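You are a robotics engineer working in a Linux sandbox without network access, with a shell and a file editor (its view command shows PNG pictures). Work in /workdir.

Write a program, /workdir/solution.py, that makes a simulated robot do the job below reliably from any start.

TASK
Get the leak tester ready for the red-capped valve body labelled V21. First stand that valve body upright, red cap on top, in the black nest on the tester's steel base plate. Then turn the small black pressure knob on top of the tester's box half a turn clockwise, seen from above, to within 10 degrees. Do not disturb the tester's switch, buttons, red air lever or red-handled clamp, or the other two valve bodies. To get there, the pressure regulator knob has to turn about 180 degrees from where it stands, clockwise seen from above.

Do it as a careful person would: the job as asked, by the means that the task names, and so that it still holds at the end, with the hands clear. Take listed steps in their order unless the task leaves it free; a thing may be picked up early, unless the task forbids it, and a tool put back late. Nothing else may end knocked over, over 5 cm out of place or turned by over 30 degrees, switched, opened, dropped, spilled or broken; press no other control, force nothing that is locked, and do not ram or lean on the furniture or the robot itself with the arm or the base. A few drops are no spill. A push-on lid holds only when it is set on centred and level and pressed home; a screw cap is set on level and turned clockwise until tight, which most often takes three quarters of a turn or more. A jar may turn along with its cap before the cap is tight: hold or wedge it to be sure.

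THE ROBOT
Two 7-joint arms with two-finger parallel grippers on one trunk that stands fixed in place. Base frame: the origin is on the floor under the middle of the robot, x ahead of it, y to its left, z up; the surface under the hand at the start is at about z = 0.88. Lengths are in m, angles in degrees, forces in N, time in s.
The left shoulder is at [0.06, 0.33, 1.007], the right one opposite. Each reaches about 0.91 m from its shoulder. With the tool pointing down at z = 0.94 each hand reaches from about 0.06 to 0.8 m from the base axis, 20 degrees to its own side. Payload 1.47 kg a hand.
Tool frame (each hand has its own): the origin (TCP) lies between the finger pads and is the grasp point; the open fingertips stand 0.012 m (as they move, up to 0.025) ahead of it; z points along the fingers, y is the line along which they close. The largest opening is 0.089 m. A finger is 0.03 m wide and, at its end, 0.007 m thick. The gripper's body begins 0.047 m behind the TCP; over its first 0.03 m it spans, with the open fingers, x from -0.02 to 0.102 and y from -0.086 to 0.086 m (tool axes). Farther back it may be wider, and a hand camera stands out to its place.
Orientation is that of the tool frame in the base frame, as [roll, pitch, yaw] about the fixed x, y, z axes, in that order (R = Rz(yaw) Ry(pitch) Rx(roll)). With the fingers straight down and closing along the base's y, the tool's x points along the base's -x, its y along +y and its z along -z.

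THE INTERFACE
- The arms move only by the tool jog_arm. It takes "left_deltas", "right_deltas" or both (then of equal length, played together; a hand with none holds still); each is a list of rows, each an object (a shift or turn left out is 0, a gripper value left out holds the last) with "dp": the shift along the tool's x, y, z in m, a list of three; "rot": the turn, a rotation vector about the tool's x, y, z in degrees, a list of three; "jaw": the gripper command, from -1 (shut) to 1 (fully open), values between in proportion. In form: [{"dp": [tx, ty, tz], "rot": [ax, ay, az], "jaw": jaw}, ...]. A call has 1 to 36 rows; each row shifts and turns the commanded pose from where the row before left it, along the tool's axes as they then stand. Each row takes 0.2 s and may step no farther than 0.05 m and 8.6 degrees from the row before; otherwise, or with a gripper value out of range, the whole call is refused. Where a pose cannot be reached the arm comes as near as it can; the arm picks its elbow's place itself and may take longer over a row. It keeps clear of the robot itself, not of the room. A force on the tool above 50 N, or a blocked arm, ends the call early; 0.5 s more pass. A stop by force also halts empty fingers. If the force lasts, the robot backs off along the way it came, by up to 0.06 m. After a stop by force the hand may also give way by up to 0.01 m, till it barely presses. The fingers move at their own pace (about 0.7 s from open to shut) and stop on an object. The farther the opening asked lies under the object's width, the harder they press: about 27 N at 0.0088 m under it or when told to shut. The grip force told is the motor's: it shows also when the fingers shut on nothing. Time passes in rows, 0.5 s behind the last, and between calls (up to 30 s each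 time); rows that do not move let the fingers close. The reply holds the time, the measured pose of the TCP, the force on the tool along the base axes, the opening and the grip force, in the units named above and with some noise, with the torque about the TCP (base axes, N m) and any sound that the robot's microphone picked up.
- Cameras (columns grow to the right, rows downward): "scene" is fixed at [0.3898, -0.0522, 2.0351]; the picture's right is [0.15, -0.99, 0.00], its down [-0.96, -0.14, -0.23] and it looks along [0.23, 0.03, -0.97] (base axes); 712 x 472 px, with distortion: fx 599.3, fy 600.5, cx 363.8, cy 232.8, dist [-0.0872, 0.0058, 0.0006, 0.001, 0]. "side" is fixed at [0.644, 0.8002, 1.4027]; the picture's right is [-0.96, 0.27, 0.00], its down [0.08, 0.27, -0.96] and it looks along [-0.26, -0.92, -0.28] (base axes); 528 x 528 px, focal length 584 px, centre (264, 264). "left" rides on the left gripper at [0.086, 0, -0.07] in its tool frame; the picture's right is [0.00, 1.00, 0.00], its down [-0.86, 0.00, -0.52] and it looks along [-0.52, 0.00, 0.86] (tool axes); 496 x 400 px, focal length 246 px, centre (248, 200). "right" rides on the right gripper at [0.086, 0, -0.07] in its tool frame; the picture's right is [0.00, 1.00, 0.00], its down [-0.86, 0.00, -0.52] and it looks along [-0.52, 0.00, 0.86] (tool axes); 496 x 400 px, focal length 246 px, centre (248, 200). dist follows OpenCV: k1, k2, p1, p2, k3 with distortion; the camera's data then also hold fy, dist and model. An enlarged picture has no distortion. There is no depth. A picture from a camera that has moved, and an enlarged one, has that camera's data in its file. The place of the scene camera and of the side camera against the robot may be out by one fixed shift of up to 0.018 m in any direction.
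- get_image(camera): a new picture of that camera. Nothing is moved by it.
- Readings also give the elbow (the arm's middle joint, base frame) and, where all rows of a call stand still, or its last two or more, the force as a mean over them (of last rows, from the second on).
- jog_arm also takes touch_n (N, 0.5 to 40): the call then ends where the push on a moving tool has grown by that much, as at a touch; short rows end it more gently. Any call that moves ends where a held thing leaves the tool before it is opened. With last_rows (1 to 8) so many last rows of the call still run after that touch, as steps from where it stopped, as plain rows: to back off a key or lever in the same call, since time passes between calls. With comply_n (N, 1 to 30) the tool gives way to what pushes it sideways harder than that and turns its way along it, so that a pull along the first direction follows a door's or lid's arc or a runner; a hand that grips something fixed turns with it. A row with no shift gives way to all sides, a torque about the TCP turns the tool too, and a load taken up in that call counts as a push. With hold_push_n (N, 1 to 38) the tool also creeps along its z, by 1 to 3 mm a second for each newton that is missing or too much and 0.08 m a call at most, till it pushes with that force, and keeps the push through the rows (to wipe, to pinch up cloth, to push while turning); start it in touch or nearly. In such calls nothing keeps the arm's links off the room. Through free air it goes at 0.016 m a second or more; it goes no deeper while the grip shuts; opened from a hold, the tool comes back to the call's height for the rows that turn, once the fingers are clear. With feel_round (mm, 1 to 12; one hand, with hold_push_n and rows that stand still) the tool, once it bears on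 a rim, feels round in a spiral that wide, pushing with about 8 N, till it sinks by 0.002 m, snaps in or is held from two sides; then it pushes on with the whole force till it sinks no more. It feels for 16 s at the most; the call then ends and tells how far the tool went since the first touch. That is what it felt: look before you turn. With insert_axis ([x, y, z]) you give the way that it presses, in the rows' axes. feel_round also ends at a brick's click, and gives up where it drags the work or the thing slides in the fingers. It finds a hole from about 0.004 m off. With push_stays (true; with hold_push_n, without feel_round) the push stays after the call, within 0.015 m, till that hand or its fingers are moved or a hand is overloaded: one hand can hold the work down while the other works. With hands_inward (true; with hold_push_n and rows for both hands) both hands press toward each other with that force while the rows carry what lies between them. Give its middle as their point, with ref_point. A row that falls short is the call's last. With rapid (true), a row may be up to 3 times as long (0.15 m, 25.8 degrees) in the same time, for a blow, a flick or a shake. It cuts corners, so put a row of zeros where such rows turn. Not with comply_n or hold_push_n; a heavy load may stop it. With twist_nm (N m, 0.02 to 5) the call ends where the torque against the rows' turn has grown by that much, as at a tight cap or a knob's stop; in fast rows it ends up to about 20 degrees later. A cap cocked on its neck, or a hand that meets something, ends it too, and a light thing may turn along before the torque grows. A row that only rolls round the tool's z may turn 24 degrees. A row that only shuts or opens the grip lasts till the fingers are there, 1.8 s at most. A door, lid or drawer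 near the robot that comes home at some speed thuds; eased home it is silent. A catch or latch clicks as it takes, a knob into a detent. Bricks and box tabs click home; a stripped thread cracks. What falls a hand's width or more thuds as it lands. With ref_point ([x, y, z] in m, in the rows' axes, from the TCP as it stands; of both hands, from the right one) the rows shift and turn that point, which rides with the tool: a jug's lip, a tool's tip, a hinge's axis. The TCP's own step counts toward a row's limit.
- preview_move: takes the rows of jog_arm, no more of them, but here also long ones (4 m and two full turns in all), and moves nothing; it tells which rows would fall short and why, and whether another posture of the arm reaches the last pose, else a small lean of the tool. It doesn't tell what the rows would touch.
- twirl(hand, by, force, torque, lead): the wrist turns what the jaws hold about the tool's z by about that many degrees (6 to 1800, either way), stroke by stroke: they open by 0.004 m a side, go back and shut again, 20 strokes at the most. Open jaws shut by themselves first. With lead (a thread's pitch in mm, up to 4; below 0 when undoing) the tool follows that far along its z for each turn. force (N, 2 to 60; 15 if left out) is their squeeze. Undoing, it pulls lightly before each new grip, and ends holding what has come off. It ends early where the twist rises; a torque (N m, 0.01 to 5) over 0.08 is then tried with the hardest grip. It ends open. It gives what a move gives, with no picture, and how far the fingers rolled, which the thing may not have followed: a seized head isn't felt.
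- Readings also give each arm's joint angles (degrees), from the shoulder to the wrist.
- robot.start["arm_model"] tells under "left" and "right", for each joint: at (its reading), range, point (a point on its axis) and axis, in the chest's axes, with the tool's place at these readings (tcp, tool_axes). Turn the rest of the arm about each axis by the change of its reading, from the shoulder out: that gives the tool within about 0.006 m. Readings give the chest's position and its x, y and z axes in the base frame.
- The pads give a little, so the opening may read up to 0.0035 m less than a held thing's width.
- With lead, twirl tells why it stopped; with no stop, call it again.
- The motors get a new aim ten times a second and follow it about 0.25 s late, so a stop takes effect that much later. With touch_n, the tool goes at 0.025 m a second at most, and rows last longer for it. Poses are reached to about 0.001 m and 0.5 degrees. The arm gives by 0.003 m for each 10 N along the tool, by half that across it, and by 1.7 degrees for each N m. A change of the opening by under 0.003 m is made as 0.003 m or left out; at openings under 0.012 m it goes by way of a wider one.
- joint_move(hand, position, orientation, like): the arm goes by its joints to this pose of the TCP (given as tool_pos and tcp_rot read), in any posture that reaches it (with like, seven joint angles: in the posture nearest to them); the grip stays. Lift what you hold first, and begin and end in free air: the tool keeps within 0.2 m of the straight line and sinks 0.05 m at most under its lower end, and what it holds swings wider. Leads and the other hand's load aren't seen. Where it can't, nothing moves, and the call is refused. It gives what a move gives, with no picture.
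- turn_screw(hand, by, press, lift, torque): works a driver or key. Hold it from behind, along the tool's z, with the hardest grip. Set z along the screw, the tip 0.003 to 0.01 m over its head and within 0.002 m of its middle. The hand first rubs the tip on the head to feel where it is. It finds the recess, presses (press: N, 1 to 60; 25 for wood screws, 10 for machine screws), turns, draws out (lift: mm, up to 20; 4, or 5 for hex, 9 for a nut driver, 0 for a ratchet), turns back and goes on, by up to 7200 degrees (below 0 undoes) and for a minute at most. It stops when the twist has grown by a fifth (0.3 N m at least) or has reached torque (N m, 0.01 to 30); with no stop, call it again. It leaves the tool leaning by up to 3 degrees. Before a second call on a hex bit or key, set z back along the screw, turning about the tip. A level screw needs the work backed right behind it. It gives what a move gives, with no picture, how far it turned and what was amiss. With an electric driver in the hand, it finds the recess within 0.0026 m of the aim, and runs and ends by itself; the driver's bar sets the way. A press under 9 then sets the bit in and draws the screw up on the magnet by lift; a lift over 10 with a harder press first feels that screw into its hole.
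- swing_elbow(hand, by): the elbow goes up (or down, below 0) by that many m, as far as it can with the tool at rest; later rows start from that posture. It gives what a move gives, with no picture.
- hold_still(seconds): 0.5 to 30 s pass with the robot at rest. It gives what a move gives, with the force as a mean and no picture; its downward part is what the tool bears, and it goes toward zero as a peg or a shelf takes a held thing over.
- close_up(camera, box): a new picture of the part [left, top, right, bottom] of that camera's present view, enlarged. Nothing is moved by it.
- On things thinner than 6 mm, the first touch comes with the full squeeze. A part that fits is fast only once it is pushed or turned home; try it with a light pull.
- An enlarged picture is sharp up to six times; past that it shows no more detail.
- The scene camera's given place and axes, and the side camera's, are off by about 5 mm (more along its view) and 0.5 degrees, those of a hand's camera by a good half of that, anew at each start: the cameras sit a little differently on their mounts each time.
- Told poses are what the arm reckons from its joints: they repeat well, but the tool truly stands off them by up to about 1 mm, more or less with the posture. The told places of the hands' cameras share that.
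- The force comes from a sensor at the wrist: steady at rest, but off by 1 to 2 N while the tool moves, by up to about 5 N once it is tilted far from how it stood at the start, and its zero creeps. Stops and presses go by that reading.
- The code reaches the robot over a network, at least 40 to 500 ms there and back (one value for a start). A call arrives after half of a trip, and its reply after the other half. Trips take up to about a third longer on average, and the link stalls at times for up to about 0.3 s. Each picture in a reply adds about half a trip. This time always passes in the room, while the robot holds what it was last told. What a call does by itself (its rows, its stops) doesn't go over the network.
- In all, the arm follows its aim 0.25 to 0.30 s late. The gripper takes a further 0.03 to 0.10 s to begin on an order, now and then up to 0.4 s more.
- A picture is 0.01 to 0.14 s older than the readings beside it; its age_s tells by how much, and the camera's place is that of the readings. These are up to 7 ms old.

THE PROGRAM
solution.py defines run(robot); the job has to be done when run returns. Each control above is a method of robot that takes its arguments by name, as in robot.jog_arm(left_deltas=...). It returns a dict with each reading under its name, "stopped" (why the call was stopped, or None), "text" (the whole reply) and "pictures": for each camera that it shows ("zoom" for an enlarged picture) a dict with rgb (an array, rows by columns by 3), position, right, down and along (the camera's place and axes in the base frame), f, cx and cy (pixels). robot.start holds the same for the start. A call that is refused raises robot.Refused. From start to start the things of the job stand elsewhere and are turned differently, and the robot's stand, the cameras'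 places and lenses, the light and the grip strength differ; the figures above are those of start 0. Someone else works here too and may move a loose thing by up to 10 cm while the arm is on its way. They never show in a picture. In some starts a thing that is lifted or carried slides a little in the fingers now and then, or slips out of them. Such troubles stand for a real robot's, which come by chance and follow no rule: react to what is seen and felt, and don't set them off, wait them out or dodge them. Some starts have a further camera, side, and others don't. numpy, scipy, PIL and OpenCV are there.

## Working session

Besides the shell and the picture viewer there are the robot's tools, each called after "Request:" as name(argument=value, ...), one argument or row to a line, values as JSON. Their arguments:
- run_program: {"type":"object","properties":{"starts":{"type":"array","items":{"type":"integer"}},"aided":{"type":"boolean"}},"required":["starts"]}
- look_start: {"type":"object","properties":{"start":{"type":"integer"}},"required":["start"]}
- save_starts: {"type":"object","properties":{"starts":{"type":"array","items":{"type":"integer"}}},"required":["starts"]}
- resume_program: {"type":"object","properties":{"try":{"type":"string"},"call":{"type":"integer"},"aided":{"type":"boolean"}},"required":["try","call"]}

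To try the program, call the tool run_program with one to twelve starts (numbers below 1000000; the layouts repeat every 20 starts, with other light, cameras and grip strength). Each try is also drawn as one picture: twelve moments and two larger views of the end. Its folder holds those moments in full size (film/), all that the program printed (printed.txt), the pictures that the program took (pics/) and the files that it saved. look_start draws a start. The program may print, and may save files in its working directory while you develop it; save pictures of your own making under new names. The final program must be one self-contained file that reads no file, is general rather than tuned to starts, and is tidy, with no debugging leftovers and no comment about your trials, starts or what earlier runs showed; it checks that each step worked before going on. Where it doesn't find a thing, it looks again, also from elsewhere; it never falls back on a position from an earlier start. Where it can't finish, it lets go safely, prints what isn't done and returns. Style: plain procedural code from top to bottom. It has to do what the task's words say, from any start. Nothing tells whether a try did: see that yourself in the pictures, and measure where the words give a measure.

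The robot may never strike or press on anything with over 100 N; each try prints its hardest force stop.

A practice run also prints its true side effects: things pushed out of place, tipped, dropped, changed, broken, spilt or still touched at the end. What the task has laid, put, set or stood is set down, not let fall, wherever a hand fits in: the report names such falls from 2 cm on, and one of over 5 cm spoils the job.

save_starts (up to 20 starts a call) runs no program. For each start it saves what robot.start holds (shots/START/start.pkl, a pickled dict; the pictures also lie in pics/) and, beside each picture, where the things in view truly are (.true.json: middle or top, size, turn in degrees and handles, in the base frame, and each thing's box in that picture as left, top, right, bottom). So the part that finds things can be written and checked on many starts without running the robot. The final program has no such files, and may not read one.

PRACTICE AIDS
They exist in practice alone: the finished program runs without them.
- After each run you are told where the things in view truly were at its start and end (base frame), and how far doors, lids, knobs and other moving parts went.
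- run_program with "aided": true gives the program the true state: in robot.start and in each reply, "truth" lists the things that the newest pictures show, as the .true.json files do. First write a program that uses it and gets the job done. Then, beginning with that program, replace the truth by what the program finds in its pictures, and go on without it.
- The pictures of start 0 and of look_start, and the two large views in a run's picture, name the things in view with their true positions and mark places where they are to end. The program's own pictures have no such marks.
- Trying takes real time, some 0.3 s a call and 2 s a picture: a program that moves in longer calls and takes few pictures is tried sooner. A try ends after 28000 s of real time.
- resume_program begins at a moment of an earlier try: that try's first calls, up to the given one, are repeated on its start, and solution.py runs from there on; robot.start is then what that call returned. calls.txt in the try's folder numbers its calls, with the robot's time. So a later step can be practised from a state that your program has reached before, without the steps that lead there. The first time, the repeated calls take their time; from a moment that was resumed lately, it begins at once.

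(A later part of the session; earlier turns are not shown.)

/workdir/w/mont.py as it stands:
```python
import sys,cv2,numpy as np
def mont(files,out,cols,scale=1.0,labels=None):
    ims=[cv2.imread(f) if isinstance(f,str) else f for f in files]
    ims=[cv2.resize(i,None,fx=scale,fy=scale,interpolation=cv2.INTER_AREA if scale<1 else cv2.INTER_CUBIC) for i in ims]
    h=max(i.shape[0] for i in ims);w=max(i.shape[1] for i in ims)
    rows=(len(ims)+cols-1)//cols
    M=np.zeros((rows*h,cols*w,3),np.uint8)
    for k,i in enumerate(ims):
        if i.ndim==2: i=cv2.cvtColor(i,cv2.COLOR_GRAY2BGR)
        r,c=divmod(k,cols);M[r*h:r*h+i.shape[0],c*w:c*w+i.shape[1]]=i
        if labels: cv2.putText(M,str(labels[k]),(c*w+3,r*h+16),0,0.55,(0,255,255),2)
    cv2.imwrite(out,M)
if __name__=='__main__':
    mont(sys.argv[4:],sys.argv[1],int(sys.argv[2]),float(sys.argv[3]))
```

View /workdir/w/sc0.png

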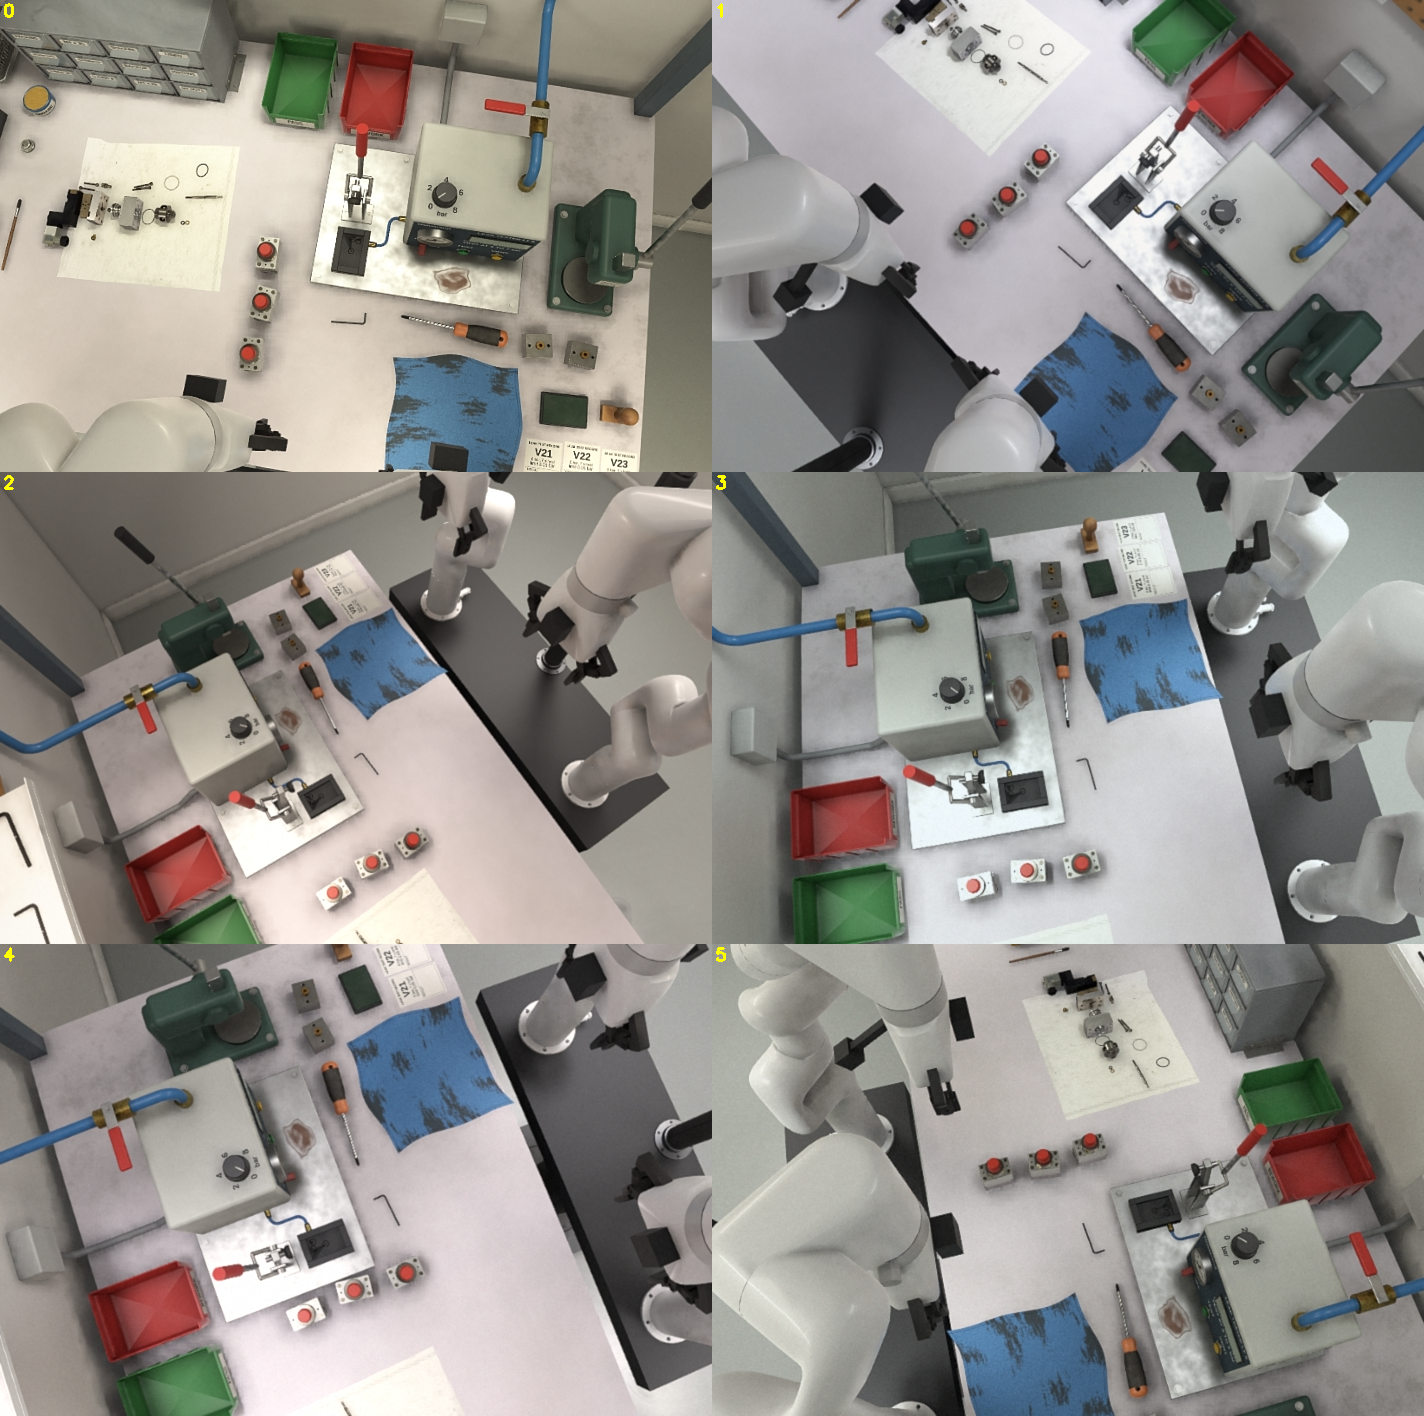

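View /workdir/w/sc6.png

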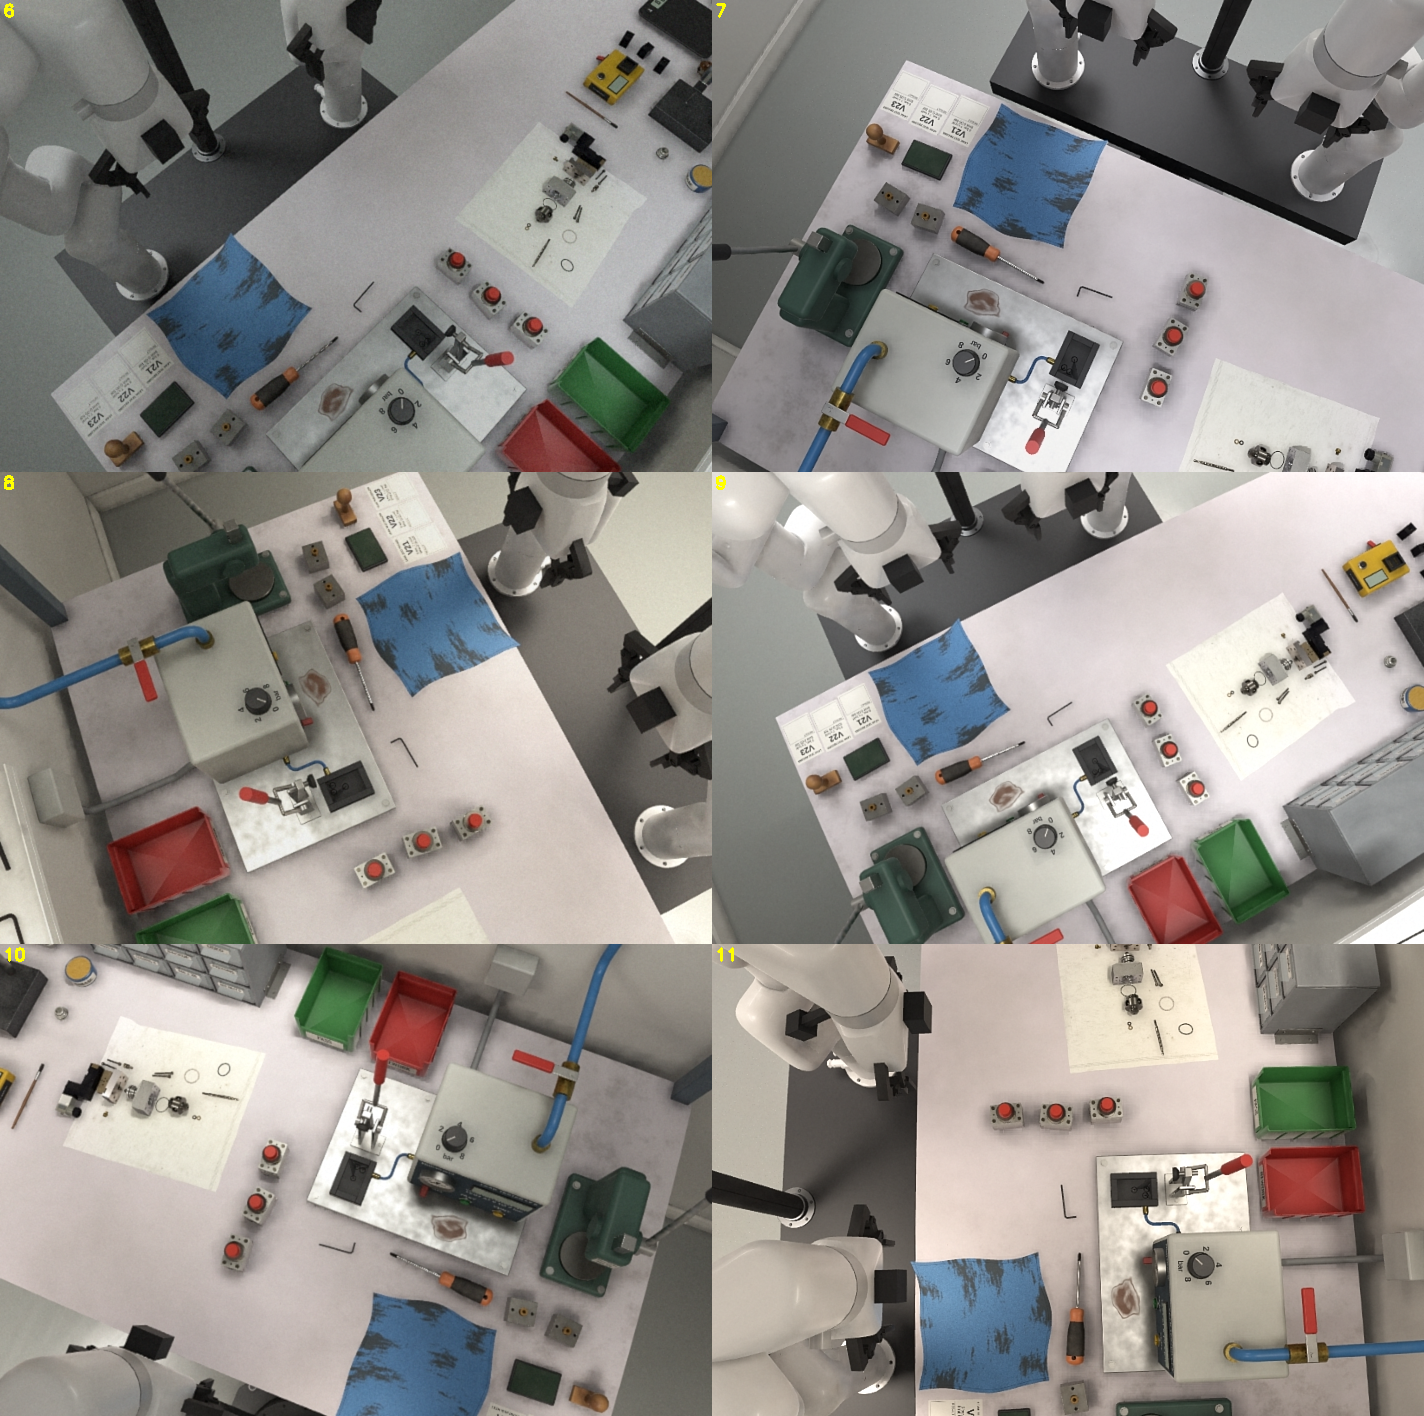

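View /workdir/w/sc12.png

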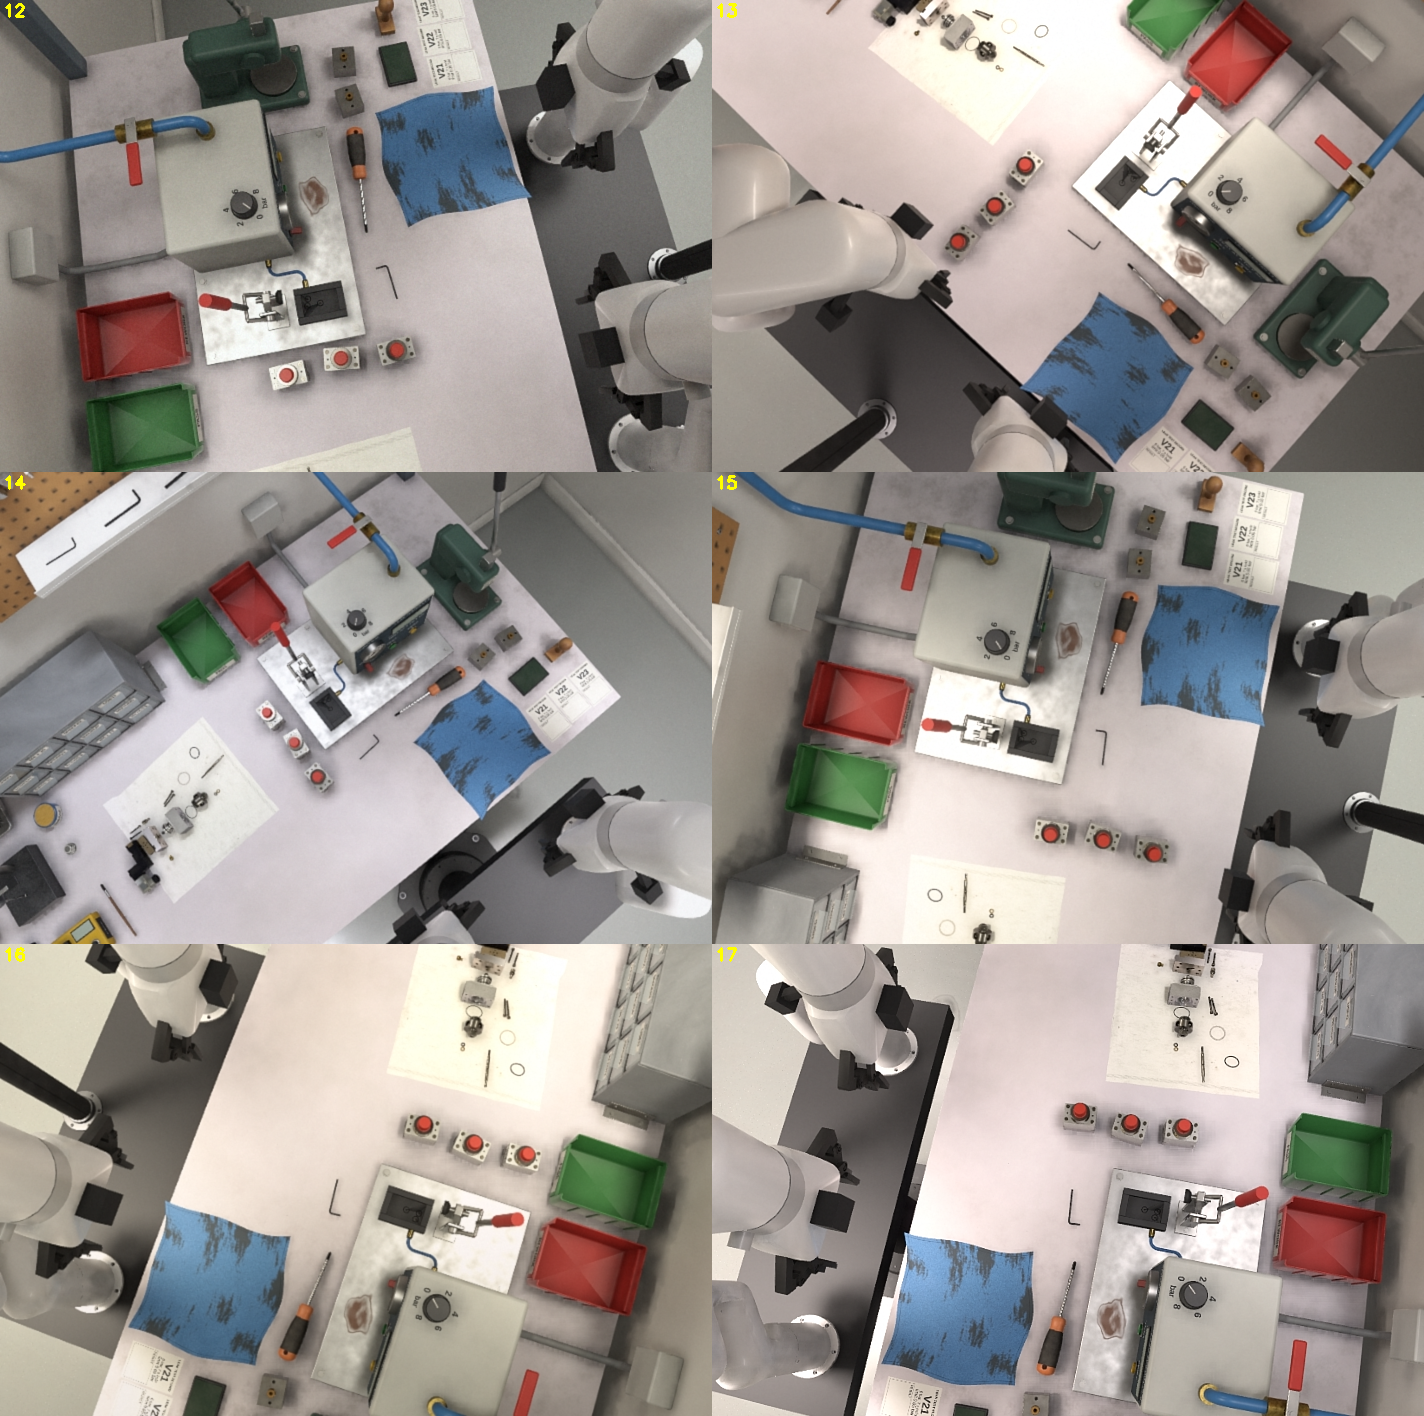

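```bash
cd /workdir; python3 -m pip list 2>/dev/null; python3 -c "
import json,glob,pickle,numpy as np
for i in range(20):
    s=pickle.load(open(f'shots/{i}/start.pkl','rb'))
    T={}
    for f in glob.glob(f'shots/{i}/pics/*.true.json'):
        for t in json.load(open(f))['things']:
            T[(t['name'],tuple(t.get('centre',t.get('top'))))]=t
    print(i,list(s['pictures']),s['pictures']['scene']['position'],s['left_tool_pos'],s['right_tool_pos'],s['chest position'])
    for k in sorted(T):
        t=T[k]
        if k[0]!='dust cap': print('    ',k,t.get('yaw'),t.get('size'),t.get('now'),t.get('shut_open'),t.get('tilt'))
"
```

```text
0 ['scene', 'right', 'left', 'side'] [ 0.3898 -0.0522  2.0351] [0.3077, 0.0902, 1.3263] [0.2805, -0.1551, 1.3255] [-0.0002, -0.0, 1.007]
     ('dispensing valve body', (0.397, 0.145, 0.916)) -86.0 [0.038, 0.061, 0.071] None None 0
     ('dispensing valve body', (0.492, 0.14, 0.916)) -97.0 [0.038, 0.061, 0.071] None None 0
     ('dispensing valve body', (0.587, 0.15, 0.916)) -87.0 [0.038, 0.061, 0.071] None None 0
     ('leak tester nest', (0.619, -0.005, 0.904)) -90.0 [0.04, 0.063] None None None
     ('pressure regulator knob', (0.698, -0.152, 1.094)) None None 0.0 [0.0, 270.0] None
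1 ['scene', 'right', 'left', 'side'] [ 0.397  -0.1136  2.0348] [0.3004, 0.1118, 1.3261] [0.2881, -0.1412, 1.3258] [0.0, -0.0, 1.007]
     ('dispensing valve body', (0.379, 0.145, 0.916)) -86.0 [0.038, 0.061, 0.071] None None 0
     ('dispensing valve body', (0.474, 0.14, 0.916)) -97.0 [0.038, 0.061, 0.071] None None 0
     ('dispensing valve body', (0.569, 0.15, 0.916)) -87.0 [0.038, 0.061, 0.071] None None 0
     ('leak tester nest', (0.619, -0.005, 0.904)) -90.0 [0.04, 0.063] None None None
     ('pressure regulator knob', (0.698, -0.152, 1.094)) None None 0.0 [0.0, 270.0] None
2 ['scene', 'right', 'left', 'side'] [0.7352 0.3124 1.9339] [0.2884, 0.1405, 1.3256] [0.2876, -0.1417, 1.3263] [-0.0, -0.0001, 1.0071]
     ('dispensing valve body', (0.554, 0.23, 0.916)) -86.0 [0.038, 0.061, 0.071] None None 0
     ('dispensing valve body', (0.649, 0.225, 0.916)) -97.0 [0.038, 0.061, 0.071] None None 0
     ('dispensing valve body', (0.744, 0.235, 0.916)) -87.0 [0.038, 0.061, 0.071] None None 0
     ('leak tester nest', (0.669, 0.045, 0.904)) -90.0 [0.04, 0.063] None None None
     ('pressure regulator knob', (0.748, -0.102, 1.094)) None None 0.0 [0.0, 270.0] None
3 ['scene', 'right', 'left', 'side'] [0.5578 0.268  1.939 ] [0.2966, 0.1207, 1.3257] [0.286, -0.1438, 1.3481] [0.0002, -0.0001, 1.0071]
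     ('dispensing valve body', (0.534, 0.195, 0.916)) -86.0 [0.038, 0.061, 0.071] None None 0
     ('dispensing valve body', (0.629, 0.19, 0.916)) -97.0 [0.038, 0.061, 0.071] None None 0
     ('dispensing valve body', (0.724, 0.2, 0.916)) -87.0 [0.038, 0.061, 0.071] None None 0
     ('leak tester nest', (0.619, 0.045, 0.904)) -90.0 [0.04, 0.063] None None None
     ('pressure regulator knob', (0.698, -0.102, 1.094)) None None 0.0 [0.0, 270.0] None
4 ['scene', 'right', 'left', 'side'] [ 0.6045 -0.02    1.9988] [0.3083, 0.0865, 1.3258] [0.2603, -0.187, 1.3259] [-0.0001, 0.0001, 1.0071]
     ('dispensing valve body', (0.554, 0.044, 0.916)) -86.0 [0.038, 0.061, 0.071] None None 0
     ('dispensing valve body', (0.649, 0.039, 0.916)) -97.0 [0.038, 0.061, 0.071] None None 0
     ('dispensing valve body', (0.744, 0.049, 0.916)) -87.0 [0.038, 0.061, 0.071] None None 0
     ('leak tester nest', (0.669, -0.055, 0.904)) -90.0 [0.04, 0.063] None None None
     ('pressure regulator knob', (0.748, -0.202, 1.094)) None None 0.0 [0.0, 270.0] None
5 ['scene', 'right', 'left', 'side'] [ 0.3911 -0.3838  1.9867] [0.3145, 0.0601, 1.3265] [0.2571, -0.1911, 1.3255] [-0.0, -0.0001, 1.0071]
     ('dispensing valve body', (0.341, 0.095, 0.916)) -86.0 [0.038, 0.061, 0.071] None None 0
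     ('dispensing valve body', (0.436, 0.09, 0.916)) -97.0 [0.038, 0.061, 0.071] None None 0
     ('dispensing valve body', (0.531, 0.1, 0.916)) -87.0 [0.038, 0.061, 0.071] None None 0
     ('leak tester nest', (0.619, -0.055, 0.904)) -90.0 [0.04, 0.063] None None None
     ('pressure regulator knob', (0.698, -0.202, 1.094)) None None 0.0 [0.0, 270.0] None
6 ['scene', 'right', 'left', 'side'] [ 0.6952 -0.2436  1.9344] [0.2979, 0.1173, 1.3262] [0.2721, -0.1687, 1.3257] [0.0002, 0.0001, 1.007]
     ('dispensing valve body', (0.578, 0.145, 0.916)) -86.0 [0.038, 0.061, 0.071] None None 0
     ('dispensing valve body', (0.673, 0.14, 0.916)) -97.0 [0.038, 0.061, 0.071] None None 0
     ('dispensing valve body', (0.768, 0.15, 0.916)) -87.0 [0.038, 0.061, 0.071] None None 0
     ('leak tester nest', (0.619, -0.005, 0.904)) -90.0 [0.04, 0.063] None None None
     ('pressure regulator knob', (0.698, -0.152, 1.094)) None None 0.0 [0.0, 270.0] None
7 ['scene', 'right', 'left', 'side'] [0.68  0.011 2.009] [0.2935, 0.13, 1.3262] [0.2914, -0.1342, 1.3255] [0.0001, -0.0, 1.007]
     ('dispensing valve body', (0.462, 0.145, 0.916)) -86.0 [0.038, 0.061, 0.071] None None 0
     ('dispensing valve body', (0.557, 0.14, 0.916)) -97.0 [0.038, 0.061, 0.071] None None 0
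     ('dispensing valve body', (0.652, 0.15, 0.916)) -87.0 [0.038, 0.061, 0.071] None None 0
     ('leak tester nest', (0.669, -0.005, 0.904)) -90.0 [0.04, 0.063] None None None
     ('pressure regulator knob', (0.748, -0.152, 1.094)) None None 0.0 [0.0, 270.0] None
8 ['scene', 'right', 'left', 'side'] [0.6574 0.1599 1.9819] [0.2913, 0.1331, 1.3263] [0.2984, -0.1166, 1.3258] [0.0001, -0.0001, 1.0069]
     ('dispensing valve body', (0.441, 0.145, 0.916)) -86.0 [0.038, 0.061, 0.071] None None 0
     ('dispensing valve body', (0.536, 0.14, 0.916)) -97.0 [0.038, 0.061, 0.071] None None 0
     ('dispensing valve body', (0.631, 0.15, 0.916)) -87.0 [0.038, 0.061, 0.071] None None 0
     ('leak tester nest', (0.619, -0.005, 0.904)) -90.0 [0.04, 0.063] None None None
     ('pressure regulator knob', (0.698, -0.152, 1.094)) None None 0.0 [0.0, 270.0] None
9 ['scene', 'right', 'left', 'side'] [ 0.6269 -0.0767  1.9705] [0.306, 0.0959, 1.3261] [0.2928, -0.1304, 1.3259] [0.0, -0.0001, 1.007]
     ('dispensing valve body', (0.576, 0.145, 0.916)) -86.0 [0.038, 0.061, 0.071] None None 0
     ('dispensing valve body', (0.671, 0.14, 0.916)) -97.0 [0.038, 0.061, 0.071] None None 0
     ('dispensing valve body', (0.766, 0.15, 0.916)) -87.0 [0.038, 0.061, 0.071] None None 0
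     ('leak tester nest', (0.619, -0.005, 0.904)) -90.0 [0.04, 0.063] None None None
     ('pressure regulator knob', (0.698, -0.152, 1.094)) None None 0.0 [0.0, 270.0] None
10 ['scene', 'right', 'left', 'side'] [ 0.438  -0.0514  2.0224] [0.2967, 0.122, 1.326] [0.2957, -0.1237, 1.3258] [-0.0, -0.0, 1.007]
     ('dispensing valve body', (0.461, 0.195, 0.916)) -86.0 [0.038, 0.061, 0.071] None None 0
     ('dispensing valve body', (0.556, 0.19, 0.916)) -97.0 [0.038, 0.061, 0.071] None None 0
     ('dispensing valve body', (0.651, 0.2, 0.916)) -87.0 [0.038, 0.061, 0.071] None None 0
     ('leak tester nest', (0.669, 0.045, 0.904)) -90.0 [0.04, 0.063] None None None
     ('pressure regulator knob', (0.748, -0.102, 1.094)) None None 0.0 [0.0, 270.0] None
11 ['scene', 'right', 'left', 'side'] [ 0.4817 -0.1557  2.0238] [0.2973, 0.1203, 1.3252] [0.2742, -0.1661, 1.3261] [-0.0002, 0.0002, 1.007]
     ('dispensing valve body', (0.381, 0.145, 0.916)) -86.0 [0.038, 0.061, 0.071] None None 0
     ('dispensing valve body', (0.476, 0.14, 0.916)) -97.0 [0.038, 0.061, 0.071] None None 0
     ('dispensing valve body', (0.571, 0.15, 0.916)) -87.0 [0.038, 0.061, 0.071] None None 0
     ('leak tester nest', (0.619, -0.005, 0.904)) -90.0 [0.04, 0.063] None None None
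     ('pressure regulator knob', (0.698, -0.152, 1.094)) None None 0.0 [0.0, 270.0] None
12 ['scene', 'right', 'left', 'side'] [0.5583 0.0874 1.9781] [0.3057, 0.0968, 1.3266] [0.279, -0.157, 1.3259] [0.0001, 0.0001, 1.007]
     ('dispensing valve body', (0.504, 0.053, 0.916)) -86.0 [0.038, 0.061, 0.071] None None 0
     ('dispensing valve body', (0.599, 0.048, 0.916)) -97.0 [0.038, 0.061, 0.071] None None 0
     ('dispensing valve body', (0.694, 0.058, 0.916)) -87.0 [0.038, 0.061, 0.071] None None 0
     ('leak tester nest', (0.619, -0.055, 0.904)) -90.0 [0.04, 0.063] None None None
     ('pressure regulator knob', (0.698, -0.202, 1.094)) None None 0.0 [0.0, 270.0] None
13 ['scene', 'right', 'left', 'side'] [ 0.4248 -0.1025  2.0595] [0.3145, 0.0619, 1.326] [0.2617, -0.1846, 1.3263] [0.0, 0.0, 1.0069]
     ('dispensing valve body', (0.325, 0.095, 0.916)) -86.0 [0.038, 0.061, 0.071] None None 0
     ('dispensing valve body', (0.42, 0.09, 0.916)) -97.0 [0.038, 0.061, 0.071] None None 0
     ('dispensing valve body', (0.515, 0.1, 0.916)) -87.0 [0.038, 0.061, 0.071] None None 0
     ('leak tester nest', (0.619, -0.055, 0.904)) -90.0 [0.04, 0.063] None None None
     ('pressure regulator knob', (0.698, -0.202, 1.094)) None None 0.0 [0.0, 270.0] None
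14 ['scene', 'right', 'left', 'side'] [0.5074 0.0507 2.0099] [0.3026, 0.1051, 1.3259] [0.2789, -0.1567, 1.3261] [0.0, 0.0001, 1.0069]
     ('dispensing valve body', (0.604, 0.114, 0.916)) -86.0 [0.038, 0.061, 0.071] None None 0
     ('dispensing valve body', (0.699, 0.109, 0.916)) -97.0 [0.038, 0.061, 0.071] None None 0
     ('dispensing valve body', (0.794, 0.119, 0.916)) -87.0 [0.038, 0.061, 0.071] None None 0
     ('leak tester nest', (0.719, -0.005, 0.904)) -90.0 [0.04, 0.063] None None None
     ('pressure regulator knob', (0.798, -0.152, 1.094)) None None 0.0 [0.0, 270.0] None
15 ['scene', 'right', 'left', 'side'] [ 0.5404 -0.0306  2.0368] [0.3098, 0.0809, 1.3259] [0.2723, -0.1685, 1.3261] [-0.0002, -0.0001, 1.007]
     ('dispensing valve body', (0.36, 0.145, 0.916)) -86.0 [0.038, 0.061, 0.071] None None 0
     ('dispensing valve body', (0.455, 0.14, 0.916)) -97.0 [0.038, 0.061, 0.071] None None 0
     ('dispensing valve body', (0.55, 0.15, 0.916)) -87.0 [0.038, 0.061, 0.071] None None 0
     ('leak tester nest', (0.619, -0.005, 0.904)) -90.0 [0.04, 0.063] None None None
     ('pressure regulator knob', (0.698, -0.152, 1.094)) None None 0.0 [0.0, 270.0] None
16 ['scene', 'right', 'left', 'side'] [ 0.5827 -0.1377  1.979 ] [0.3089, 0.0854, 1.3261] [0.2793, -0.1568, 1.3261] [-0.0001, -0.0, 1.007]
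     ('dispensing valve body', (0.601, 0.145, 0.916)) -86.0 [0.038, 0.061, 0.071] None None 0
     ('dispensing valve body', (0.696, 0.14, 0.916)) -97.0 [0.038, 0.061, 0.071] None None 0
     ('dispensing valve body', (0.791, 0.15, 0.916)) -87.0 [0.038, 0.061, 0.071] None None 0
     ('leak tester nest', (0.619, -0.005, 0.904)) -90.0 [0.04, 0.063] None None None
     ('pressure regulator knob', (0.698, -0.152, 1.094)) None None 0.0 [0.0, 270.0] None
17 ['scene', 'right', 'left', 'side'] [ 0.5879 -0.1552  1.9816] [0.3034, 0.1032, 1.3256] [0.2994, -0.1135, 1.3258] [0.0001, -0.0001, 1.0071]
     ('dispensing valve body', (0.521, 0.195, 0.916)) -86.0 [0.038, 0.061, 0.071] None None 0
     ('dispensing valve body', (0.616, 0.19, 0.916)) -97.0 [0.038, 0.061, 0.071] None None 0
     ('dispensing valve body', (0.711, 0.2, 0.916)) -87.0 [0.038, 0.061, 0.071] None None 0
     ('leak tester nest', (0.669, 0.045, 0.904)) -90.0 [0.04, 0.063] None None None
     ('pressure regulator knob', (0.748, -0.102, 1.094)) None None 0.0 [0.0, 270.0] None
18 ['scene', 'right', 'left', 'side'] [ 0.573  -0.2034  1.9796] [0.3027, 0.1057, 1.3257] [0.2874, -0.1416, 1.3252] [-0.0001, -0.0, 1.0068]
     ('dispensing valve body', (0.481, 0.195, 0.916)) -86.0 [0.038, 0.061, 0.071] None None 0
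     ('dispensing valve body', (0.576, 0.19, 0.916)) -97.0 [0.038, 0.061, 0.071] None None 0
     ('dispensing valve body', (0.671, 0.2, 0.916)) -87.0 [0.038, 0.061, 0.071] None None 0
     ('leak tester nest', (0.669, 0.045, 0.904)) -90.0 [0.04, 0.063] None None None
     ('pressure regulator knob', (0.748, -0.102, 1.094)) None None 0.0 [0.0, 270.0] None
19 ['scene', 'right', 'left', 'side'] [ 0.5634 -0.0898  1.9647] [0.2804, 0.1547, 1.3263] [0.2945, -0.1247, 1.3258] [0.0, 0.0002, 1.0071]
     ('dispensing valve body', (0.549, 0.195, 0.916)) -86.0 [0.038, 0.061, 0.071] None None 0
     ('dispensing valve body', (0.644, 0.19, 0.916)) -97.0 [0.038, 0.061, 0.071] None None 0
     ('dispensing valve body', (0.739, 0.2, 0.916)) -87.0 [0.038, 0.061, 0.071] None None 0
     ('leak tester nest', (0.619, 0.045, 0.904)) -90.0 [0.04, 0.063] None None None
     ('pressure regulator knob', (0.698, -0.102, 1.094)) None None 0.0 [0.0, 270.0] None
```

```bash
cd /workdir; cat > w/lib.py <<'E'
import numpy as np, cv2, pickle
from scipy.spatial.transform import Rotation as Rot

def pose(rep, hand):
    return np.array(rep[hand+'_tool_pos'],float), Rot.from_euler('xyz', rep[hand+'_tcp_rot'], degrees=True).as_matrix()

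def down(yaw=0.0, pitch=0.0, roll=0.0):
    # yaw 0: tool x = -base x (camera toward robot); pitch>0 leans tool z toward +x (before yaw)
    R0=np.diag([-1.,1,-1])
    return Rot.from_euler('z',yaw,degrees=True).as_matrix()@Rot.from_euler('y',-pitch,degrees=True).as_matrix()@Rot.from_euler('x',roll,degrees=True).as_matrix()@R0

def rows_to(p0,R0,p1,R1,step=0.04,turn=7.5,jaw=None):
    rv=Rot.from_matrix(R0.T@R1).as_rotvec()
    n=max(1,int(np.ceil(max(np.linalg.norm(p1-p0)/step,np.degrees(np.linalg.norm(rv))/turn))))
    rows=[];R=R0
    for i in range(n):
        r={'dp':(R.T@((p1-p0)/n)).tolist(),'rot':np.degrees(rv/n).tolist()}
        if jaw is not None: r['jaw']=jaw
        rows.append(r)
        R=R@Rot.from_rotvec(rv/n).as_matrix()
    return rows

class Bot:
    def __init__(s,robot): s.r=robot; s.rep=robot.start
    def go(s,hand,p,R,jaw=None,step=0.04,turn=7.5,**kw):
        p0,R0=pose(s.rep,hand)
        rows=rows_to(p0,R0,np.array(p,float),R,step,turn,jaw)
        for i in range(0,len(rows),36):
            s.rep=s.r.jog_arm(**{hand+'_deltas':rows[i:i+36]},**kw)
            if s.rep['stopped']: break
        p1,R1=pose(s.rep,hand)
        print('go',hand,np.round(p,3),'err',np.round((p1-p)*1000,1),round(np.degrees(Rot.from_matrix(R1.T@R).magnitude()),1),s.rep['stopped'],list(s.rep['pictures']),s.rep[hand+'_joint angles'])
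        return s.rep
    def look(s,hand,target,R,dist):
        along=R@np.array([-0.517,0,0.856])
        cam=np.array(target)-along*dist
        return s.go(hand,cam-R@np.array([0.086,0,-0.07]),R)
E
cat w/lib.py > solution.py; cat >> solution.py <<'E'
def run(robot):
    b=Bot(robot)
    T=robot.start['truth']
    print(T)
    for cam,box in (('side',[120,420,340,528]),('side',[30,260,180,480]),('scene',[225,225,385,385]),('scene',[400,160,490,240])):
        r=robot.close_up(camera=cam,box=box)
        print(r['text'], {k:(v if k!='rgb' else v.shape) for k,v in r['pictures']['zoom'].items()})
    V=sorted([t['centre'] for t in T if t['name']=='dispensing valve body'])
    v=np.array(V[1])
    r=b.look('left',v,down(0,0),0.30)
    print(r['text'])
    robot.get_image(camera='left')
    robot.close_up(camera='left',box=[168,100,328,300])
    b.look('left',v,down(-60,15),0.28)
    robot.get_image(camera='left')
    robot.close_up(camera='left',box=[148,140,348,260])
    b.look('left',v,down(-90,15),0.28)
    robot.get_image(camera='left')
    robot.close_up(camera='left',box=[148,140,348,260])
    b.go('left',[0.45,0.15,1.2],down(0,0))
    b.look('left',v,down(60,0),0.33)
    robot.get_image(camera='left')
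    robot.close_up(camera='left',box=[148,140,348,260])
    b.go('left',[0.55,0.02,1.2],down(0,0))
    b.look('left',[0.619,-0.005,0.904],down(0,-20),0.25)
    robot.get_image(camera='left')
    robot.close_up(camera='left',box=[188,140,308,260])
E
```

```text
(no output)
```

Request:
run_program(
  starts=[0],
  aided=true,
)

```text
start 0: the program ran to its end; ended at 16 s after 21 calls; force stops 0; side effects: none; picture: runs/002_start0/film.png
truly, at the start (base frame, m): dispensing valve body middle [0.397, 0.145, 0.916], turned -86.0 degrees; leak tester nest top [0.619, -0.005, 0.904], turned -90.0 degrees; pressure regulator knob middle [0.698, -0.152, 1.094], turned to 0.0 degrees (shut 0.0, open 270.0); dispensing valve body middle [0.492, 0.14, 0.916], turned -97.0 degrees; dispensing valve body middle [0.587, 0.15, 0.916], turned -87.0 degrees; dust cap middle [0.398, 0.145, 0.948], turned -86.0 degrees; dust cap middle [0.493, 0.14, 0.948], turned -97.0 degrees
truly, at the end (base frame, m): dispensing valve body middle [0.397, 0.145, 0.916], turned -86.0 degrees; leak tester nest top [0.619, -0.005, 0.904], turned -90.0 degrees; pressure regulator knob middle [0.698, -0.152, 1.094], turned to 0.0 degrees (shut 0.0, open 270.0); dispensing valve body middle [0.492, 0.14, 0.916], turned -97.0 degrees; dispensing valve body middle [0.587, 0.15, 0.916], turned -87.0 degrees; clamp pad middle [0.676, -0.005, 1.075], slid to -0.0 (shut 0.0, open 0.003); clamp bar middle [0.694, -0.005, 1.038], turned to 82.0 degrees (shut -3.0, open 90.0); toggle clamp middle [0.734, -0.005, 1.085], turned to 95.0 degrees (shut 0.0, open 95.0); dust cap middle [0.493, 0.14, 0.948], turned -97.0 degrees; dust cap middle [0.588, 0.15, 0.948], turned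 -87.0 degrees; dust cap middle [0.398, 0.145, 0.948], turned -86.0 degrees; hex key middle [0.495, -0.02, 0.881], turned -85.0 degrees; tester power switch middle [0.638, -0.138, 0.928], turned to -25.0 degrees (shut -25.0, open 25.0); test button middle [0.645, -0.215, 0.932], slid to -0.0 (shut 0.0, open 0.003); cross screwdriver middle [0.505, -0.22, 0.895], turned 86.0 degrees; air valve lever middle [0.835, -0.232, 1.162], turned to 0.0 degrees (shut 0.0, open 90.0)
truly, parts that move: pressure regulator knob turns from 0 (shut) to 270 (open) degrees: 0 at the start, 0 to 0 on the way, 0 at the end; clamp pad slides from 0 (shut) to 3 (open) mm: -0 at the start, -0 to -0 on the way, -0 at the end; clamp bar turns from -3 (shut) to 90 (open) degrees: 82 at the start, 82 to 82 on the way, 82 at the end; toggle clamp turns from 0 (shut) to 95 (open) degrees: 95 at the start, 95 to 95 on the way, 95 at the end; tester power switch turns from -25 (shut) to 25 (open) degrees: -25 at the start, -25 to -25 on the way, -25 at the end; test button slides from 0 (shut) to 3 (open) mm: -0 at the start, -0 to -0 on the way, -0 at the end; air valve lever turns from 0 (shut) to 90 (open) degrees: 0 at the start, 0 to 0 on the way, 0 at the end
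ion': array([0.644 , 0.8002, 1.4027]), 'right': array([-0.9626,  0.2709,  0.    ]), 'down': array([ 0.0763,  0.271 , -0.9596]), 'along': array([-0.26  , -0.9237, -0.2815]), 'f': 1400.6, 'cx': 633.6, 'cy': 9.6, 'age_s': 0.118, 'rgb': (528, 528, 3)}
2.94 times; it has an f, cx and cy of its own {'position': array([ 0.3898, -0.0522,  2.0351]), 'right': array([ 0.1491, -0.9888,  0.    ]), 'down': array([-0.9615, -0.145 , -0.2335]), 'along': array([ 0.2309,  0.0348, -0.9724]), 'f': 1763.6, 'cx': 531.0, 'cy': 22.9, 'age_s': 0.113, 'rgb': (475, 712, 3)}
5.91 times; it has an f, cx and cy of its own {'position': array([ 0.3898, -0.0522,  2.0351]), 'right': array([ 0.1491, -0.9888,  0.    ]), 'down': array([-0.9615, -0.145 , -0.2335]), 'along': array([ 0.2309,  0.0348, -0.9724]), 'f': 3544.3, 'cx': -126.0, 'cy': 431.9, 'age_s': 0.093, 'rgb': (475, 712, 3)}
go left [0.423 0.14  1.103] err [-0.2  0.3  0.8] 0.1 None [] [20.4, -13.1, 6.2, 108.3, 1.4, 84.7, -153.7]
t: 2.4
left_tool_pos: [0.4227, 0.1403, 1.1036]
left_tcp_rot: [-179.9, 0.1, -180.0]
left_wrist_force: [-0.3, 0.3, 0.1]
left_moment: [-0.06, -0.05, -0.01]
left_finger_gap: 0.0887
left_finger_force: 0.0
left_joint angles: [20.4, -13.1, 6.2, 108.3, 1.4, 84.7, -153.7]
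left_elbow: [0.0431, 0.3301, 1.3038]
right_tool_pos: [0.2803, -0.1552, 1.3256]
right_tcp_rot: [-179.9, 0.1, -180.0]
right_wrist_force: [-0.4, 0.0, 0.1]
right_moment: [-0.01, -0.04, 0.0]
right_finger_gap: 0.0887
right_finger_force: 0.0
right_joint angles: [37.5, -14.2, 0.7, 67.1, 0.0, 127.1, -141.8]
right_elbow: [0.0431, -0.3419, 1.304]
left joints allow a turn about the tool's z of: [20.0, -360.0]
chest position: [-0.0003, -0.0, 1.007]
chest axes: [[1.0, 0.0, 0.0002], [0.0, 1.0, 0.0], [-0.0002, 0.0, 1.0]]
go left [0.442 0.227 1.065] err [ 0.6 -1.5 -1.3] 0.2 None [] [111.6, -80.6, -49.3, 122.1, -58.7, 102.6, -175.2]
go left [0.492 0.241 1.065] err [-32.1  -8.7   2. ] 18.4 stopped in row 4 (left hand): the arm was blocked; the commanded pose is now the measured one [] [155.2, -110.8, -17.0, 114.1, -86.0, 147.7, -175.5]
go left [0.45 0.15 1.2 ] err [ 0.7  0.3 -1.1] 0.3 None [] [159.7, -66.6, -39.4, 74.5, -71.6, 142.4, -105.3]
go left [0.45  0.067 1.128] err [-0.6 -0.   0.1] 0.3 None [] [161.9, -70.2, -50.4, 83.9, -69.3, 129.3, -39.8]
go left [0.55 0.02 1.2 ] err [-15.3   7.2 -11.5] 9.3 None [] [42.0, 42.0, -44.8, 20.7, 33.9, 121.7, -145.7]
go left [ 0.628 -0.005  1.054] err [-91.6  31.8 130.1] 21.5 None [] [41.4, 42.6, -44.7, 20.2, 34.6, 122.0, -145.5]
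```

```bash
cd /workdir; ls runs/002_start0 runs/002_start0/pics; head -c 2500 runs/002_start0/printed.txt; cat runs/002_start0/calls.txt | cut -c1-200; python3 w/mont.py w/m.png 2 1 $(ls runs/002_start0/pics/*zoom*.png | head -4)
```

```text
runs/002_start0:
calls.txt
film
film.png
pics
printed.txt
solution.py

runs/002_start0/pics:
000_left.json
000_left.png
000_right.json
000_right.png
000_scene.json
000_scene.png
000_side.json
000_side.png
001_zoom.json
001_zoom.png
002_zoom.json
002_zoom.png
003_zoom.json
003_zoom.png
004_zoom.json
004_zoom.png
006_left.json
006_left.png
007_zoom.json
007_zoom.png
010_left.json
010_left.png
011_zoom.json
011_zoom.png
013_left.json
013_left.png
014_zoom.json
014_zoom.png
018_left.json
018_left.png
019_zoom.json
019_zoom.png
022_left.json
022_left.png
023_zoom.json
023_zoom.png
[{'name': 'dispensing valve body', 'centre': [0.397, 0.145, 0.916], 'size': [0.038, 0.061, 0.071], 'yaw': -86.0, 'tilt': 0, 'foot_top_z': [0.88, 0.951]}, {'name': 'leak tester nest', 'top': [0.619, -0.005, 0.904], 'size': [0.04, 0.063], 'yaw': -90.0}, {'name': 'pressure regulator knob', 'centre': [0.698, -0.152, 1.094], 'handles': [[0.698, -0.152, 1.096]], 'moves': 'turns', 'axis': [0.0, 0.0, -1.0], 'pivot': [0.698, -0.152, 1.082], 'now': 0.0, 'shut_open': [0.0, 270.0]}, {'name': 'dispensing valve body', 'centre': [0.492, 0.14, 0.916], 'size': [0.038, 0.061, 0.071], 'yaw': -97.0, 'tilt': 0, 'foot_top_z': [0.88, 0.951]}, {'name': 'dispensing valve body', 'centre': [0.587, 0.15, 0.916], 'size': [0.038, 0.061, 0.071], 'yaw': -87.0, 'tilt': 0, 'foot_top_z': [0.88, 0.951]}, {'name': 'dust cap', 'centre': [0.398, 0.145, 0.948], 'size': [0.023, 0.023, 0.016], 'yaw': -86.0, 'tilt': 0, 'foot_top_z': [0.94, 0.956]}, {'name': 'dust cap', 'centre': [0.493, 0.14, 0.948],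 'size': [0.023, 0.023, 0.016], 'yaw': -97.0, 'tilt': 0, 'foot_top_z': [0.94, 0.956]}]
2.40 times; it has an f, cx and cy of its own {'position': array([0.644 , 0.8002, 1.4027]), 'right': array([-0.9626,  0.2709,  0.    ]), 'down': array([ 0.0763,  0.271 , -0.9596]), 'along': array([-0.26  , -0.9237, -0.2815]), 'f': 1400.6, 'cx': 345.6, 'cy': -105.6, 'age_s': 0.105, 'rgb': (528, 528, 3)}
2.40 times; it has an f, cx and cy of its own {'position': array([0.644 , 0.8002, 1.4027]), 'right': array([-0.9626,  0.2709,  0.    ]), 'down': array([ 0.0763,  0.271 , -0.9596]), 'along': array([-0.26  , -0.9237, -0.2815]), 'f': 1400.6, 'cx': 633.6, 'cy': 9.6, 'age_s': 0.118, 'rgb': (528, 528, 3)}
2.94 times; it has an f, cx and cy of its own {'position': array([ 0.3898, -0.0522,  2.0351]), 'right': array([ 0.1491, -0.9888,  0.    ]), 'down': array([-0.9615, -0.145 , -0.2335]), 'along': array([ 0.2309,  0.0348, -0.9724]), 'f': 1763.6, 'cx': 531.0, 'cy': 22.9, 'age_s': 0.113, 'rgb': (475, 712, 3)}
5.91 times; it has an f, cx and cy of its own {'position': array([ 0.3898, -0.0522,  2.0351]), 'right': array([ 0.1491, -0.9888,  0.    ]), 'down': array([-0.9615, -0.145 , -0.2335]), 'along': array([ 0.2309,  0.0348, -0.9724]), 'f': 3544.3, 'cx': -126.0, 'cy': 431.9, 'age_s': 0.093, 'rgb': (475, 712, 3)}
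go left [0.423 0.14  1.103] err [-0.2  0.3  0.8] 0.1 None [] [20.4, -13.1, 6.2, 108.3, 1.4, 84.7, -153.7]
t: 2.4
left_tool_pos: [0.4227, 0.1403, 1.1036]
left_tcp_rot: [-179.9, 0.1, -180.0]
left_wrist_force: [-0.3, 0.3, 0.1]
1 0.1 s close_up
2 0.2 s close_up
3 0.3 s close_up
4 0.4 s close_up
5 2.4 s jog_arm
6 2.4 s get_image
7 2.5 s close_up
8 5.1 s jog_arm
9 5.1 s get_image
10 5.2 s close_up
11 6.6 s jog_arm
12 6.7 s get_image
13 6.8 s close_up
14 9.4 s jog_arm
15 11.7 s jog_arm
16 11.7 s get_image
17 11.8 s close_up
18 15.4 s jog_arm
19 16.3 s jog_arm
20 16.4 s get_image
21 16.4 s close_up
```

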